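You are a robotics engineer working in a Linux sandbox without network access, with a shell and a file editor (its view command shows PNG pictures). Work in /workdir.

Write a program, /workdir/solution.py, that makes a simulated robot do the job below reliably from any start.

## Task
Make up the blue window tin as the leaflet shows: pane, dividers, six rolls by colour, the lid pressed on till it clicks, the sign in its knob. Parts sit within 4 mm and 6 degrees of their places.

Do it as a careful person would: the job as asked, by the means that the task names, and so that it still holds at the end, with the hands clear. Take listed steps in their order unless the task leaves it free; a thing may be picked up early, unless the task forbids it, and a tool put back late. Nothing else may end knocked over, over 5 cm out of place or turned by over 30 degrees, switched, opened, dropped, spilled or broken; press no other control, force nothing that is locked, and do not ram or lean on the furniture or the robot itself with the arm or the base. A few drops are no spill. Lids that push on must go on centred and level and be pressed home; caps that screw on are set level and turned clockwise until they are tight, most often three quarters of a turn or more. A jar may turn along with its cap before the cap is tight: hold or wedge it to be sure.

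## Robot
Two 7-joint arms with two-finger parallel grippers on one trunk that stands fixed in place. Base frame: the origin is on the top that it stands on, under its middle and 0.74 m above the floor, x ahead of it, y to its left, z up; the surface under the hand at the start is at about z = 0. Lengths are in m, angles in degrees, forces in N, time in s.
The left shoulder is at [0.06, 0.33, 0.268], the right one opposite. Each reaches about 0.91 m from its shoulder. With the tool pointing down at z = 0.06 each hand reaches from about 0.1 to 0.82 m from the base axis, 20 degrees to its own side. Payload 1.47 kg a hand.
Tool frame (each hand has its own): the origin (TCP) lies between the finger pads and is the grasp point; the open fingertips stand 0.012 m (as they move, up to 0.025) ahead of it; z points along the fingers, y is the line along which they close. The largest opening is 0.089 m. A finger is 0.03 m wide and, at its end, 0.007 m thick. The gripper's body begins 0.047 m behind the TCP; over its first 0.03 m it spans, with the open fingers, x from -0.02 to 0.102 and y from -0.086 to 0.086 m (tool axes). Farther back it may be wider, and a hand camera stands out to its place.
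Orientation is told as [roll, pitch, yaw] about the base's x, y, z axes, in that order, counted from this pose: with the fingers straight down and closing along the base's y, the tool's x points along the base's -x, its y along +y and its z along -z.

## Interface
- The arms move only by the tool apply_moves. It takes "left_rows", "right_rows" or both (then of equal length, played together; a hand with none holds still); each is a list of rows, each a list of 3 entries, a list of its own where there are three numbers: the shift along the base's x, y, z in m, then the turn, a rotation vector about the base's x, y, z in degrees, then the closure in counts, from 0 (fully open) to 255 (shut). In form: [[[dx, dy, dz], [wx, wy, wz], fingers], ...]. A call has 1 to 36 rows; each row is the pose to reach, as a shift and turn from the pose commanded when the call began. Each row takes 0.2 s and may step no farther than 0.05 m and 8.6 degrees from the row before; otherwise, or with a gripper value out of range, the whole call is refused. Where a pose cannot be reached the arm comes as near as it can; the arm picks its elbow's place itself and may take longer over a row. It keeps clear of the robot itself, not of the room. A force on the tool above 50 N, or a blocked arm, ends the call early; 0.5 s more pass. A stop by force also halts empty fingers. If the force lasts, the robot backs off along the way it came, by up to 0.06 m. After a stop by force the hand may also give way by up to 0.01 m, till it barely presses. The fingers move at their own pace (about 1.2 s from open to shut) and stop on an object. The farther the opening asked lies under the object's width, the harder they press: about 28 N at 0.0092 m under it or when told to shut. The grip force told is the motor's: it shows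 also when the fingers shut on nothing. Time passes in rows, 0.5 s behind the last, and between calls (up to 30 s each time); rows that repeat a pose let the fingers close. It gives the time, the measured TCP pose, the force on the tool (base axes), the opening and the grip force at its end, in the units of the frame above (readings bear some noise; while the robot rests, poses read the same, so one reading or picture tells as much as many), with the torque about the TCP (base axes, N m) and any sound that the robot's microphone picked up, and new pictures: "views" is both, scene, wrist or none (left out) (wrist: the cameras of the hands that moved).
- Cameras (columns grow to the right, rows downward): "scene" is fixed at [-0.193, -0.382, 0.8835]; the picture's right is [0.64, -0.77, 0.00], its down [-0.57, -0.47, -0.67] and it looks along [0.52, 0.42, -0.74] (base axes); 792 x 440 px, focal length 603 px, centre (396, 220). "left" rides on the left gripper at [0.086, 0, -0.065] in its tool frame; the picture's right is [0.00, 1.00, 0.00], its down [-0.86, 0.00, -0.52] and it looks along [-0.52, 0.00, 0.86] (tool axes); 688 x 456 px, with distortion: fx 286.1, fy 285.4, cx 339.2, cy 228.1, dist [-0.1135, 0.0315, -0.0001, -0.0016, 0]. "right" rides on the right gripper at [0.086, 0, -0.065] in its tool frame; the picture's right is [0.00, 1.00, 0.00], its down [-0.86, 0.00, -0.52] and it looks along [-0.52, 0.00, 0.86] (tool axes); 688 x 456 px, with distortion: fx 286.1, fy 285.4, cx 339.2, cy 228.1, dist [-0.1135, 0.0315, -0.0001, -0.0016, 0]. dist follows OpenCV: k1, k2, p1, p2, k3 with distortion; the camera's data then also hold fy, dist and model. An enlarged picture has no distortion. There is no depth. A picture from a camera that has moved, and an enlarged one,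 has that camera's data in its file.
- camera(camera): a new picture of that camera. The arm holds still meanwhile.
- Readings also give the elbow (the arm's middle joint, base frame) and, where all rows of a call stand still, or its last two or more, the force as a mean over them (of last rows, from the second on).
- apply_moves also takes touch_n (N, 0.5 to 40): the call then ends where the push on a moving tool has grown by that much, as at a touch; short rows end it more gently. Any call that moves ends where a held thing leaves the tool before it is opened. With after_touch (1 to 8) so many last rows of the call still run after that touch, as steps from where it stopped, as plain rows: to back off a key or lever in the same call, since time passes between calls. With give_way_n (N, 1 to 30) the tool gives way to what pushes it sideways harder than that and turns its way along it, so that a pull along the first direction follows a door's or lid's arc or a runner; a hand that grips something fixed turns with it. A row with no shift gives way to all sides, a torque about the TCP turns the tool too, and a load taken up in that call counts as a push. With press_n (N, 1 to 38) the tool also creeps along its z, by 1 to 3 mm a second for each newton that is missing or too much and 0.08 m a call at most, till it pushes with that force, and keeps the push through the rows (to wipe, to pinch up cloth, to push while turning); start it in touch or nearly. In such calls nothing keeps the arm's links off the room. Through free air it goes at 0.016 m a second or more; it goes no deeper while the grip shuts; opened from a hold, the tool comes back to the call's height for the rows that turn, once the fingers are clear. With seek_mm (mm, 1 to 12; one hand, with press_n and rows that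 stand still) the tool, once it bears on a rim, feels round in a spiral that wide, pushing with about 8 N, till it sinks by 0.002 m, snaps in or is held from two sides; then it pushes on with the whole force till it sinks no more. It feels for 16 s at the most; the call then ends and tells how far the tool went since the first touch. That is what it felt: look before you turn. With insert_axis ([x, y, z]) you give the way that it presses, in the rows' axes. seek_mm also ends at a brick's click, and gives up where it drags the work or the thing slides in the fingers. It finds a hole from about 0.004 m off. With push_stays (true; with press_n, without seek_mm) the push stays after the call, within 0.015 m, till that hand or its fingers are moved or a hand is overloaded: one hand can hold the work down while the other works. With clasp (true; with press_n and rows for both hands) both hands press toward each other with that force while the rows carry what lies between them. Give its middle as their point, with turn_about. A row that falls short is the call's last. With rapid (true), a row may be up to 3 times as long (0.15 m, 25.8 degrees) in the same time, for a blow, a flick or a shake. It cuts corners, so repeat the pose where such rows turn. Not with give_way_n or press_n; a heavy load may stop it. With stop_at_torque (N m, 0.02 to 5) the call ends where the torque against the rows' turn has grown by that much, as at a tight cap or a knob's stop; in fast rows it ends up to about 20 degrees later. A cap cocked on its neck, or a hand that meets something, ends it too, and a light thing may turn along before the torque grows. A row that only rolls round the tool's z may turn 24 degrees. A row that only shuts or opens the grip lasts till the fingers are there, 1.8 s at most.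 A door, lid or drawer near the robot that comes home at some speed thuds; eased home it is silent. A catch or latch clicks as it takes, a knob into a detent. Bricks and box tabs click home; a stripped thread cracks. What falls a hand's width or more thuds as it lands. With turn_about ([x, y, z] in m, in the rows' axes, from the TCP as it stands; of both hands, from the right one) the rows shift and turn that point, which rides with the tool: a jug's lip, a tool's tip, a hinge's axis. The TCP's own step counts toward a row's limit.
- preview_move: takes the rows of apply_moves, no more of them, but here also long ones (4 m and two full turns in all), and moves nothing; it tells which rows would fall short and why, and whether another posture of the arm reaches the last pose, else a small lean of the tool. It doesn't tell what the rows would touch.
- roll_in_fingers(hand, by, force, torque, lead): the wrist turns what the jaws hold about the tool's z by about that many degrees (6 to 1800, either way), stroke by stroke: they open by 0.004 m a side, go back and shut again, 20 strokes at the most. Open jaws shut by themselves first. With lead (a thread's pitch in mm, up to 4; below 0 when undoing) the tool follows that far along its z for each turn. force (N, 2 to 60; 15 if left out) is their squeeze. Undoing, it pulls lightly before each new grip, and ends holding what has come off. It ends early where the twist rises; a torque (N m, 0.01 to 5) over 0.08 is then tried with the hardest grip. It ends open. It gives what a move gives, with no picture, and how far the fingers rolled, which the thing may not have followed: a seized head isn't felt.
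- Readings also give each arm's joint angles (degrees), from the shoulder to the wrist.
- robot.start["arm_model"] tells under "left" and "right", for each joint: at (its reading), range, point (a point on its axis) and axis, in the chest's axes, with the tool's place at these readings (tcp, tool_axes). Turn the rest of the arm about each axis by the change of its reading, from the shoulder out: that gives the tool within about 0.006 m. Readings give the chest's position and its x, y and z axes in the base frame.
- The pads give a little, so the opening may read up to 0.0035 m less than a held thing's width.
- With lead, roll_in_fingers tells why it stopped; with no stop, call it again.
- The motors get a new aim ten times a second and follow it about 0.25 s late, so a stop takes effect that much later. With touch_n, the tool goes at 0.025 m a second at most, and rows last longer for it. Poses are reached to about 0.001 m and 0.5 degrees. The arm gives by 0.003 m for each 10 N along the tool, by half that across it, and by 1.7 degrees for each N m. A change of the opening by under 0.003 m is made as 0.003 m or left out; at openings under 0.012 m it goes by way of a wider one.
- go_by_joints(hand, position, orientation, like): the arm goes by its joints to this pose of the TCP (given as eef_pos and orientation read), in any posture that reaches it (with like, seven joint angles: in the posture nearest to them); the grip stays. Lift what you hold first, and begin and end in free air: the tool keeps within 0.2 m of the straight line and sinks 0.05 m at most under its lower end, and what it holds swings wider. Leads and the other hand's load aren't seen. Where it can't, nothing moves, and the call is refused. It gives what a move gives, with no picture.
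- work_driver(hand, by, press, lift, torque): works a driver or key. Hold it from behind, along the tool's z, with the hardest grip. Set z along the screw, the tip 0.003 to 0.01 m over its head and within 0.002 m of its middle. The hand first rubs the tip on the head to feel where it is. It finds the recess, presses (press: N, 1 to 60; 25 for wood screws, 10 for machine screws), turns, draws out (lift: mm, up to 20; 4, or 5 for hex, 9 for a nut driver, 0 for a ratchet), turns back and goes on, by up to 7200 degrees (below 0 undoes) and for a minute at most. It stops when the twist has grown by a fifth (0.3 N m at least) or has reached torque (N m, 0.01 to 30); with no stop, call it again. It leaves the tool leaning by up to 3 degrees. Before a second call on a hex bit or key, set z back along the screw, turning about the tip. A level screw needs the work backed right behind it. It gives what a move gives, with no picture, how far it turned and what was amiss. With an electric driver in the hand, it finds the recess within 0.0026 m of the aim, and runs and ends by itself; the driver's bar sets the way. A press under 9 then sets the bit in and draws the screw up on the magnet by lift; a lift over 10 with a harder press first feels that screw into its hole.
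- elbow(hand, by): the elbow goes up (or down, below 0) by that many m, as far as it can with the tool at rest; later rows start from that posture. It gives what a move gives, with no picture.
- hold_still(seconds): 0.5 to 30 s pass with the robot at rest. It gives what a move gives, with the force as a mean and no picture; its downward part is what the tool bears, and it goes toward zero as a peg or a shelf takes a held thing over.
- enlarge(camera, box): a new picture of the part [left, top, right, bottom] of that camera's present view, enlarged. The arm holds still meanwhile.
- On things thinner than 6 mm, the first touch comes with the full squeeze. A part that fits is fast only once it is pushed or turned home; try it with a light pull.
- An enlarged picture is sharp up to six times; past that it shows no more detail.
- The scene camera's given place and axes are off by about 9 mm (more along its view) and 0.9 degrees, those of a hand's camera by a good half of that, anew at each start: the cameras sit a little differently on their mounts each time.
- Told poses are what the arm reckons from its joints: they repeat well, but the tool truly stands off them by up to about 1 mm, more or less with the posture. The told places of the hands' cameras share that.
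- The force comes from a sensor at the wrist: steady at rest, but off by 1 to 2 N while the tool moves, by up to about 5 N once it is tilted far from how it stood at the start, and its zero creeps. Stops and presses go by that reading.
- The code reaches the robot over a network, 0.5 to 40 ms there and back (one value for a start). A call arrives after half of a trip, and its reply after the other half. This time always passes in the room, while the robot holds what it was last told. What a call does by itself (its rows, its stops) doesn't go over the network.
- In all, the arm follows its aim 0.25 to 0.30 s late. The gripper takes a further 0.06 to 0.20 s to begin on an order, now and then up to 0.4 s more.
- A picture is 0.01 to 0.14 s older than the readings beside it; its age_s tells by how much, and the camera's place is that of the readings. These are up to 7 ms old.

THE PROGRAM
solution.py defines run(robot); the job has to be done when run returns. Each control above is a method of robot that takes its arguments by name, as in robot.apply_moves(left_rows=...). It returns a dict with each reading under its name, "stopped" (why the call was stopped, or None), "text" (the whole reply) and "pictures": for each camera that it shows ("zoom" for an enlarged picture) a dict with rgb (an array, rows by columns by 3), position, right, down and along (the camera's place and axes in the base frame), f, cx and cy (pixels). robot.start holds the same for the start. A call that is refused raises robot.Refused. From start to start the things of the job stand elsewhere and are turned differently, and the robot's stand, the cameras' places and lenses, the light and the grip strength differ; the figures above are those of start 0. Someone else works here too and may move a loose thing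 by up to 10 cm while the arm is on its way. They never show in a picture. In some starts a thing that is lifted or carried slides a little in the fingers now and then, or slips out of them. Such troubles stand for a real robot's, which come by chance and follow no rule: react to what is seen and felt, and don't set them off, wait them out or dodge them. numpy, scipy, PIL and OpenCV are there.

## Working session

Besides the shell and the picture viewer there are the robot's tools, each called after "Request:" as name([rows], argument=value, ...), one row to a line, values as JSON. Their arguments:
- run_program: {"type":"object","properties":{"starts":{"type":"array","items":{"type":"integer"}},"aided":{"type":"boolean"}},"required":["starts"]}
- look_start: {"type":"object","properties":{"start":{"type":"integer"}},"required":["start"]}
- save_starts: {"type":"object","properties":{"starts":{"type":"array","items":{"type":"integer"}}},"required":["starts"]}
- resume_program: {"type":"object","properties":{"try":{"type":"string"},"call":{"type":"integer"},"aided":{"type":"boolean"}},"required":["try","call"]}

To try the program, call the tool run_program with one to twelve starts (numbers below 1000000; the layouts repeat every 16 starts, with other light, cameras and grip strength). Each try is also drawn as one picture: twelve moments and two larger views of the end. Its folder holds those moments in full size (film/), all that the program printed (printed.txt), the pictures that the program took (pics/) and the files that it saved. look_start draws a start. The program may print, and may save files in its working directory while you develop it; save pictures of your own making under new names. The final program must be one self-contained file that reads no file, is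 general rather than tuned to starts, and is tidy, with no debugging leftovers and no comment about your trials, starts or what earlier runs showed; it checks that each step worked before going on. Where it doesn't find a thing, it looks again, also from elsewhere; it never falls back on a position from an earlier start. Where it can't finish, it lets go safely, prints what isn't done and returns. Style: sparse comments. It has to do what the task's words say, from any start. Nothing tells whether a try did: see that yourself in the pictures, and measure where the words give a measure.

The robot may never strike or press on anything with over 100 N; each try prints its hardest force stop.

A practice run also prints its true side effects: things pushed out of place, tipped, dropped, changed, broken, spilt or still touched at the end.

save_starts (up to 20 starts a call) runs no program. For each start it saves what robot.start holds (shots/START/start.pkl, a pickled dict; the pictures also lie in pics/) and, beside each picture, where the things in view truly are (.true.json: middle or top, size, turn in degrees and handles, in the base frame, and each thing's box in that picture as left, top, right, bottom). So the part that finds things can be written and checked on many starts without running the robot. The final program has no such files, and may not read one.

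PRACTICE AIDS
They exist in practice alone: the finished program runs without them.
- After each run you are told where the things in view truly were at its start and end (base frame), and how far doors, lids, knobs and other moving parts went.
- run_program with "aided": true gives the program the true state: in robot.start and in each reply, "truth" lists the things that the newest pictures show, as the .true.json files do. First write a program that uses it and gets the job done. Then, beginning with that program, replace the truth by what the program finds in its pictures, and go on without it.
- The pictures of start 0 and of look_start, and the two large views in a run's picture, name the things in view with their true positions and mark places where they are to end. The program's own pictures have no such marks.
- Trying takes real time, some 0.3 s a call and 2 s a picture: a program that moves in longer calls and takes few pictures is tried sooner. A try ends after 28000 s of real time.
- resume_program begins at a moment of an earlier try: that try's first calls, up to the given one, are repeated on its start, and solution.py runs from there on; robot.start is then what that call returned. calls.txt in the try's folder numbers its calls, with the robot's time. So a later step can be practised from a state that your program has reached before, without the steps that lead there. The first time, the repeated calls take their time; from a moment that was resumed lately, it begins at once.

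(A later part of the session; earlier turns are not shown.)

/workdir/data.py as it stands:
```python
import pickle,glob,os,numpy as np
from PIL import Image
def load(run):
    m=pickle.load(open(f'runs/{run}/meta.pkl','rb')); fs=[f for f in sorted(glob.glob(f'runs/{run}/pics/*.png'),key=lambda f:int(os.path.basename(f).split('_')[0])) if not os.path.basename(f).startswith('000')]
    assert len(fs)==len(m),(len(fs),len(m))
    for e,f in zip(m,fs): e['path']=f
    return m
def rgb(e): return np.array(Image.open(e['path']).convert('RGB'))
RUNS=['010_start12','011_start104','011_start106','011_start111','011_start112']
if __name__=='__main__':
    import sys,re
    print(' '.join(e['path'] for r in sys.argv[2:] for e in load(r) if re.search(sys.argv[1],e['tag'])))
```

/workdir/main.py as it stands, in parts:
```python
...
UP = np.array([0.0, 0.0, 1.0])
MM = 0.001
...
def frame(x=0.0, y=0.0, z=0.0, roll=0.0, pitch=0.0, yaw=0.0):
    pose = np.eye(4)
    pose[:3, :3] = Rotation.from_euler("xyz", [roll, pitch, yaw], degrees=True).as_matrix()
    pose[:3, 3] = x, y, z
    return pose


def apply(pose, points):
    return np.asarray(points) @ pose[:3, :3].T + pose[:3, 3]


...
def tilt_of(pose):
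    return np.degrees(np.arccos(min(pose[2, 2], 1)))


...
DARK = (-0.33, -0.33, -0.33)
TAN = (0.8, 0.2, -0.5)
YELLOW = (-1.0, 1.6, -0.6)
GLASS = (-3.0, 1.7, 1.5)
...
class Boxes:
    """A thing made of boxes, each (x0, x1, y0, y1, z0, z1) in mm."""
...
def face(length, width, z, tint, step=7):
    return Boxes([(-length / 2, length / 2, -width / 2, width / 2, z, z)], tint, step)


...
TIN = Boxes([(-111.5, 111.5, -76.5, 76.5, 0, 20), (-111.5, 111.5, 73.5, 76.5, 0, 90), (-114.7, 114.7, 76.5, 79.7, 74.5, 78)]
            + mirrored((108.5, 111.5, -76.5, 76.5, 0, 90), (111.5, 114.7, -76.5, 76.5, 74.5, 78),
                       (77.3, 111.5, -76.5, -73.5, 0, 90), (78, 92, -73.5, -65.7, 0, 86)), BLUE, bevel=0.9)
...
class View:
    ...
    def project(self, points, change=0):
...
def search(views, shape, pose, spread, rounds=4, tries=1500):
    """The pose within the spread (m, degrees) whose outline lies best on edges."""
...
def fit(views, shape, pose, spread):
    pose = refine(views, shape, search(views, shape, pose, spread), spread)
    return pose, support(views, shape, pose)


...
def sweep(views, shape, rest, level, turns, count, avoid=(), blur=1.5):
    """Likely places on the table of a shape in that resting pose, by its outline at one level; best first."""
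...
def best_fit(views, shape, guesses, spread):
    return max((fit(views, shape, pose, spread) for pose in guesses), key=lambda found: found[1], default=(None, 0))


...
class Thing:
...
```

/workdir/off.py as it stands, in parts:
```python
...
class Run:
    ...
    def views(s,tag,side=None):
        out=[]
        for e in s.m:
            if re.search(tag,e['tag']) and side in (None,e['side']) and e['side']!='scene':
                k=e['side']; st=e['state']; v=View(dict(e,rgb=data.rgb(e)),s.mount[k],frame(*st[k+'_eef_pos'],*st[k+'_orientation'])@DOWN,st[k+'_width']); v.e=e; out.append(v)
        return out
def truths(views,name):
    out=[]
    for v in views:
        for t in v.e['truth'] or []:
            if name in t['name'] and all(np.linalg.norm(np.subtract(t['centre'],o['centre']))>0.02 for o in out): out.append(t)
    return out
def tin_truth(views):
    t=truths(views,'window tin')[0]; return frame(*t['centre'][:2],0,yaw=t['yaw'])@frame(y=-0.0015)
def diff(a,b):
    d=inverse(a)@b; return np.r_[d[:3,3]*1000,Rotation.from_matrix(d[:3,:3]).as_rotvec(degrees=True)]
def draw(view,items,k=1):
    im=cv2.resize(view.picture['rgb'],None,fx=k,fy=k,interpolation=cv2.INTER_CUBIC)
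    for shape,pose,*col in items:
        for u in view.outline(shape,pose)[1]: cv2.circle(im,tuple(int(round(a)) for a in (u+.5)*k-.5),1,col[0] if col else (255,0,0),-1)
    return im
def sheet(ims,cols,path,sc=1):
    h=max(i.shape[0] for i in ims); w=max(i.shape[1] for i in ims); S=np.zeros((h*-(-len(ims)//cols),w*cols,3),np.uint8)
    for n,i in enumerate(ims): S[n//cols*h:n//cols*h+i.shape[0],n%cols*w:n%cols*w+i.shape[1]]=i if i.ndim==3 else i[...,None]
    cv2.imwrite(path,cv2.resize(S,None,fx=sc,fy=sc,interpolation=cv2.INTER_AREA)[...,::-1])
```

View /workdir/v/a.png

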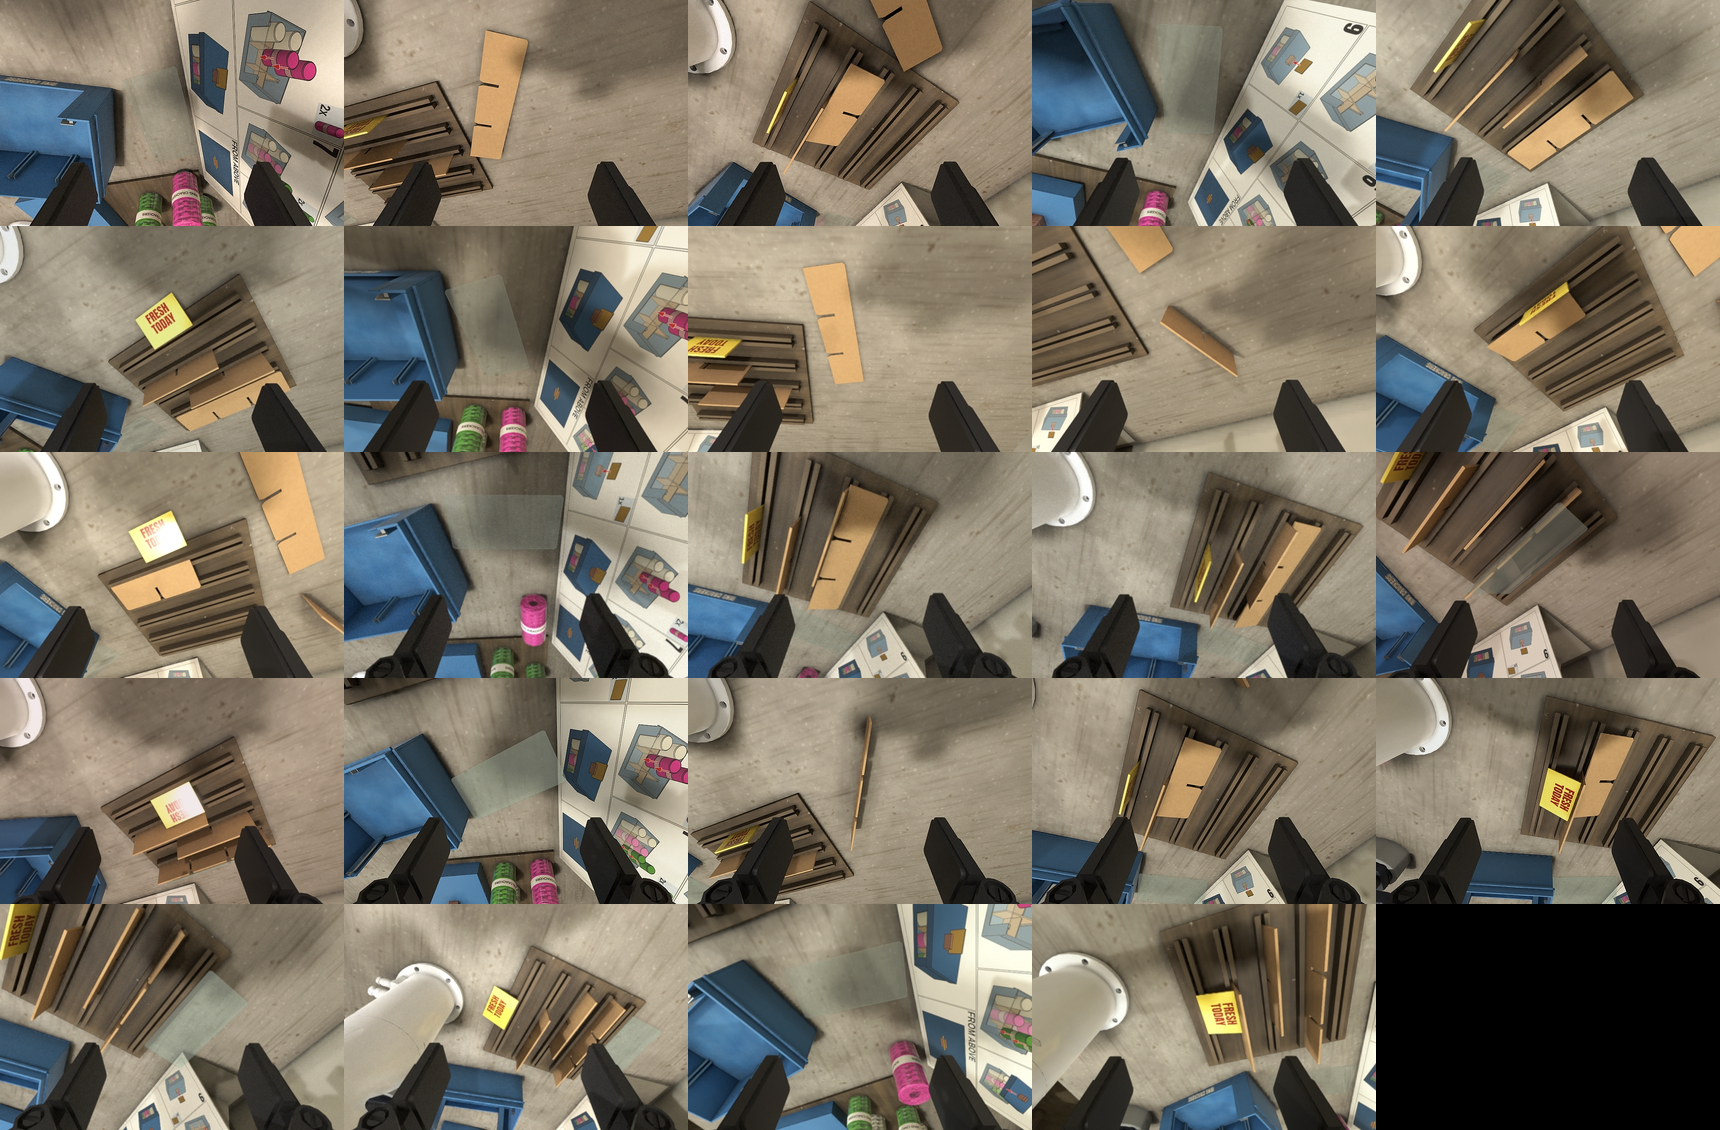

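```bash
cd /workdir
cat > t18.py <<'E'
from off import *
import glob,sys
P={'pane':(170,84,GLASS),'long':(214,56,TAN),'short':(136,56,TAN),'sign':(70,55,YELLOW)}
for r in sorted(glob.glob('runs/019*'))[int(sys.argv[1])::2]:
    R=Run(r[5:]); V=R.views('last'); 
    for k,(L,H,tint) in P.items():
        for t in truths(V,k):
            if t['tilt']<5: continue
            t0=time.time(); whole=Boxes([(-L/2,L/2,-1.5,1.5,0,H)],tint,step=5); res=[]
            for level in (0.004,0.03):
                for n,g in enumerate(sweep(V,face(L,H,0,tint),frame(z=level),level,range(0,180,5),4,blur=1.5)):
                    for slope in (0,22,-22):
                        pose,s=fit(V,whole,g@frame(roll=90+slope)@frame(z=-H/2*MM),[.006,.01,.006,12,3,3])
                        c=apply(pose,UP*H/2*MM); res.append((round(float(s),2),int(np.linalg.norm(c-t['centre'])*1000),level,n,slope,round(tilt_of(pose))))
            res.sort(reverse=True)
            print(r[-3:],k,t['tilt'],t['centre'][2],'good',[x for x in res if x[1]<15][:1],'bad',[x for x in res if x[1]>=15][:2],'%.0fs'%(time.time()-t0),flush=True)
E
export OMP_NUM_THREADS=1 OPENBLAS_NUM_THREADS=1; python3 t18.py 0 > /tmp/a.txt & python3 t18.py 1 > /tmp/b.txt; wait; cat /tmp/a.txt /tmp/b.txt; grep -h crinkles runs/01[457]*/log.txt | awk '{print $3}' | paste - - | tr '\n' ';'
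```

```text
300 pane 90 0.002 good [] bad [(0.59, 301, 0.004, 3, 22, 91), (0.59, 300, 0.03, 1, 0, 90)] 2s
300 long 87 0.006 good [(0.89, 1, 0.03, 2, 22, 94)] bad [(0.65, 25, 0.004, 1, 22, 95), (0.65, 25, 0.004, 1, 0, 95)] 2s
300 short 5 0.036 good [] bad [(0.88, 66, 0.03, 0, -22, 110), (0.88, 66, 0.004, 2, 0, 106)] 2s
300 short 69 0.032 good [(0.88, 2, 0.004, 2, -22, 106)] bad [(0.87, 197, 0.03, 1, 22, 95), (0.87, 197, 0.03, 1, 0, 95)] 2s
302 pane 90 0.002 good [] bad [(0.61, 406, 0.03, 3, 22, 89), (0.61, 406, 0.03, 3, 0, 89)] 2s
302 long 90 0.002 good [(0.98, 1, 0.004, 0, 22, 86)] bad [(0.69, 184, 0.03, 1, 22, 90), (0.67, 184, 0.03, 1, 0, 89)] 2s
302 short 90 0.024 good [(0.95, 1, 0.03, 0, 22, 91)] bad [(0.92, 225, 0.004, 1, 22, 86), (0.92, 225, 0.004, 1, 0, 86)] 2s
302 sign 99 0.006 good [(0.88, 2, 0.004, 0, 22, 90)] bad [(0.44, 490, 0.03, 0, 22, 130), (0.43, 490, 0.03, 0, -22, 72)] 2s
304 pane 50 0.048 good [] bad [(0.59, 697, 0.03, 0, 22, 93), (0.58, 697, 0.004, 3, 22, 93)] 2s
304 long 5 0.036 good [] bad [(0.48, 659, 0.004, 2, 0, 77), (0.48, 658, 0.03, 1, 0, 78)] 2s
304 short 5 0.036 good [] bad [(0.65, 71, 0.03, 1, 22, 87), (0.63, 71, 0.03, 1, -22, 86)] 2s
304 sign 72 0.031 good [(0.79, 3, 0.03, 0, 22, 74)] bad [(0.36, 517, 0.03, 1, -22, 55), (0.35, 615, 0.004, 3, 22, 113)] 2s
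306 pane 87 0.018 good [(0.95, 0, 0.03, 3, 0, 88)] bad [(0.57, 554, 0.03, 1, 22, 90), (0.57, 554, 0.03, 1, 0, 90)] 2s
306 sign 116 0.013 good [(0.87, 1, 0.03, 0, -22, 67)] bad [(0.42, 18, 0.03, 0, 22, 92), (0.35, 555, 0.03, 1, 22, 127)] 2s
301 pane 90 0.002 good [] bad [(0.59, 516, 0.03, 0, 22, 92), (0.59, 516, 0.03, 0, 0, 92)] 2s
301 long 90 0.024 good [(0.9, 1, 0.004, 0, -22, 91)] bad [(0.66, 22, 0.03, 1, 22, 91), (0.64, 26, 0.004, 2, 22, 91)] 2s
301 sign 115 0.013 good [(0.8, 4, 0.03, 0, 0, 71)] bad [(0.5, 694, 0.03, 3, 0, 88), (0.49, 694, 0.03, 3, 22, 88)] 2s
303 pane 90 0.002 good [] bad [(0.58, 444, 0.03, 2, 0, 90), (0.57, 444, 0.004, 3, 0, 88)] 2s
303 long 69 0.032 good [(0.76, 1, 0.03, 0, 22, 106)] bad [(0.62, 15, 0.004, 0, 0, 76), (0.54, 28, 0.03, 2, 22, 106)] 2s
303 short 5 0.036 good [] bad [(0.7, 75, 0.03, 0, 22, 107), (0.7, 75, 0.03, 0, 0, 107)] 2s
305 pane 75 0.013 good [] bad [(0.57, 429, 0.004, 3, -22, 67), (0.57, 428, 0.004, 3, 0, 69)] 2s
305 short 5 0.036 good [] bad [(0.87, 68, 0.03, 0, 22, 111), (0.87, 68, 0.03, 0, 0, 111)] 2s
305 short 69 0.032 good [(0.87, 0, 0.03, 0, 22, 111)] bad [(0.73, 85, 0.03, 2, 0, 55), (0.73, 85, 0.03, 2, -22, 55)] 2s
305 sign 57 0.036 good [(0.9, 2, 0.03, 0, 0, 58)] bad [(0.38, 34, 0.004, 3, 22, 131), (0.37, 591, 0.03, 2, -22, 61)] 2s
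307 pane 90 0.002 good [] bad [(0.61, 484, 0.03, 0, 22, 88), (0.61, 484, 0.03, 0, 0, 88)] 2s
307 short 5 0.036 good [] bad [(0.66, 67, 0.03, 1, 0, 81), (0.65, 67, 0.004, 1, 22, 82)] 2s
307 sign 72 0.031 good [(0.7, 4, 0.03, 0, -22, 72)] bad [(0.33, 628, 0.03, 2, -22, 51), (0.32, 519, 0.03, 1, 22, 113)] 2s
0.0360	0.0031;0.0088	0.0484;0.0034	0.0570;0.0051	0.0553;0.0402	0.0061;0.0029	0.0577;0.0057	0.0487;0.0061	0.0470;0.0580	0.0049;0.0021	0.0483;0.0340	0.0027;
```

```bash
cd /workdir && cat > t19.py <<'E'
from off import *
import glob,sys,itertools
P={'pane':(170,84,GLASS),'long':(214,56,TAN),'short':(136,56,TAN),'sign':(70,55,YELLOW)}
rnd=np.random.default_rng(0); out={}
for r in sorted(glob.glob('runs/01[79]*')):
    R=Run(r[5:])
    for k,(L,H,tint) in P.items():
      for tag in ['inspect:'+k]+['review:sign']*(k=='sign'):
        groups=[list(g) for t,g in itertools.groupby(R.m,key=lambda e:e['tag']) if re.search(tag,t)][:2]
        for g in groups:
            m=R.m; R.m=g[:3]; V=R.views(''); R.m=m
            T=truths(V,k)
            if not T: continue
            t=min(T,key=lambda t:sum(np.linalg.norm(v.project(np.array(t['centre']))-[344,228]) for v in V))
            if t['tilt']>8 or ('review' in tag and t['centre'][2]<.1): continue
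            true=frame(*t['centre'],yaw=t['yaw'])@frame(z=-H/2*MM); g0=true@frame(*rnd.uniform(-1,1,6)*[.004,.002,0,0,0,1])
            for nm,sh in (('body',Boxes([(-L/2,L/2,-1.5,1.5,14,H)],tint,step=4)),('upper',Boxes([(-L/2,L/2,-1.5,1.5,0,H)],tint,step=4,above=16))):
                p,s=fit(V,sh,g0,[0.01,0.004,0.003,3,1,2]); d=diff(true@frame(z=H/2*MM),p@frame(z=H/2*MM))
                out.setdefault((tag,nm),[]).append(np.r_[d,s])
for k,v in out.items():
    v=np.array(v); print(k,len(v),'rms',np.sqrt((v[:,:6]**2).mean(0)).round(1),'max',abs(v[:,:6]).max(0).round(1),'score',np.sort(v[:,6])[[0,1,len(v)//2]])
E
python3 t19.py; cat > t20.py <<'E'
from off import *
import glob
for r in sorted(glob.glob('runs/01[79]*')):
    R=Run(r[5:]); R.m=R.m[:8]; V=R.views('overview'); t=truths(V,'roll board')[0]; k=truths(V,'slotted')[0]
    av=[Thing('',TIN,pose=tin_truth(V)),Thing('',face(250,250,8,DARK),pose=frame(*k['centre'][:2],yaw=k['yaw']))]
    o=[]
    for tint in (DARK,(0.3,-0.3,-1.0)):
      sh=face(330,250,8,tint); G=sweep(V,sh,np.eye(4),.008,range(0,180,3),8,av)
      p,s=best_fit(V,sh,G,[0.005, 0.005, 0, 0, 0, 3]); o.append((int(1000*np.linalg.norm(p[:2,3]-t['centre'][:2])),round(float(s),2)))
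    print(r[-3:],o,end='; ')
E
python3 t20.py
```

```text
('inspect:pane', 'body') 16 rms [0.7 0.4 0.4 0.3 0.1 0.4] max [1.3 0.9 0.9 0.7 0.3 0.9] score [0.71 0.77 0.91]
('inspect:pane', 'upper') 16 rms [0.7 0.7 0.3 0.4 0.1 0.5] max [1.2 1.3 0.8 0.7 0.3 0.9] score [0.82 0.84 0.91]
('inspect:long', 'body') 13 rms [1.5 2.4 1.3 1.5 0.3 0.5] max [5.  8.3 4.2 5.1 0.8 1. ] score [0.53 0.77 0.84]
('inspect:long', 'upper') 13 rms [0.7 1.  0.7 0.8 0.2 0.5] max [1.4 2.3 1.5 1.6 0.7 1.1] score [0.37 0.84 0.87]
('inspect:short', 'body') 16 rms [0.6 0.5 0.4 0.3 0.2 0.5] max [1.2 1.4 0.9 0.8 0.4 1.1] score [0.74 0.78 0.83]
('inspect:short', 'upper') 16 rms [0.6 0.5 0.4 0.6 0.2 0.4] max [1.1 1.8 0.9 1.7 0.4 1. ] score [0.82 0.82 0.89]
('inspect:sign', 'body') 15 rms [0.4 0.6 1.6 1.6 0.3 0.3] max [0.8 1.6 3.2 4.2 0.5 0.7] score [0.6  0.64 0.74]
('inspect:sign', 'upper') 15 rms [0.4 0.6 0.8 1.3 0.2 0.3] max [0.7 1.5 1.4 4.2 0.5 0.5] score [0.72 0.73 0.9 ]
('review:sign', 'body') 3 rms [0.5 0.5 3.9 1.4 0.3 0.3] max [0.8 0.7 4.2 1.7 0.5 0.5] score [0.59 0.61 0.61]
('review:sign', 'upper') 3 rms [0.5 1.3 3.5 1.4 0.6 0.8] max [0.8 2.  3.6 1.7 0.7 1.4] score [0.56 0.68 0.68]
214 [(554, 0.42), (591, 0.47)]; 215 [(58, 0.37), (519, 0.38)]; 216 [(2, 0.36), (557, 0.42)]; 217 [(117, 0.4), (118, 0.42)]; 219 [(606, 0.42), (596, 0.39)]; 221 [(575, 0.43), (578, 0.43)]; 300 [(619, 0.41), (612, 0.41)]; 301 [(579, 0.42), (579, 0.44)]; 302 [(3, 0.43), (3, 0.45)]; 303 [(1, 0.38), (1, 0.38)]; 304 [(205, 0.45), (623, 0.39)]; 305 [(0, 0.4), (239, 0.38)]; 306 [(640, 0.44), (640, 0.45)]; 307 [(0, 0.46), (0, 0.47)]; 
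```

```bash
cd /workdir && cat > t21.py <<'E'
from off import *
ims=[]
for r in ('017_start216','017_start219','017_start221'):
    V=Run(r).views('review:sign')[:3]; t=truths(V,'sign')[0]; true=frame(*t['centre'],yaw=t['yaw'])@frame(z=-.0275)
    for tint in (YELLOW,(0,1,-1),(-.4,1.3,-.9)):
        sh=Boxes([(-35,35,-1.5,1.5,0,55)],tint,step=4,above=16); p,s=fit(V,sh,true,[0.01,0.004,0.003,3,1,2]); print(diff(true,p),s)
        if tint==YELLOW and r[-1]=='6': ims+=[draw(v,[(sh,p)],2)[250:600,480:900] for v in V]
sheet(ims,3,'v/a.png')
E
python3 t21.py
```

```text
[ 0.34  2.1  -2.4   2.74 -0.91 -0.28] 0.61025137
[ 0.3  -1.37 -0.91 -0.92 -0.43 -0.68] 1.0
[ 0.6  -1.86 -1.15 -1.51 -0.7  -0.93] 0.8943089
[-0.02  0.66 -3.52 -0.57  0.22 -0.19] 0.68897426
[-0.29  1.49 -0.89  1.6   0.02 -0.49] 0.8797709
[-0.32  1.63 -1.35  1.52  0.3   0.08] 0.85714287
[ 0.28 -0.07 -2.42  0.45  0.17 -0.24] 0.5645804
[-0.62 -0.78 -1.25 -0.18  0.13  0.03] 1.0
[-0.43 -0.71 -1.5  -0.1   0.16 -0.04] 0.9268293
```

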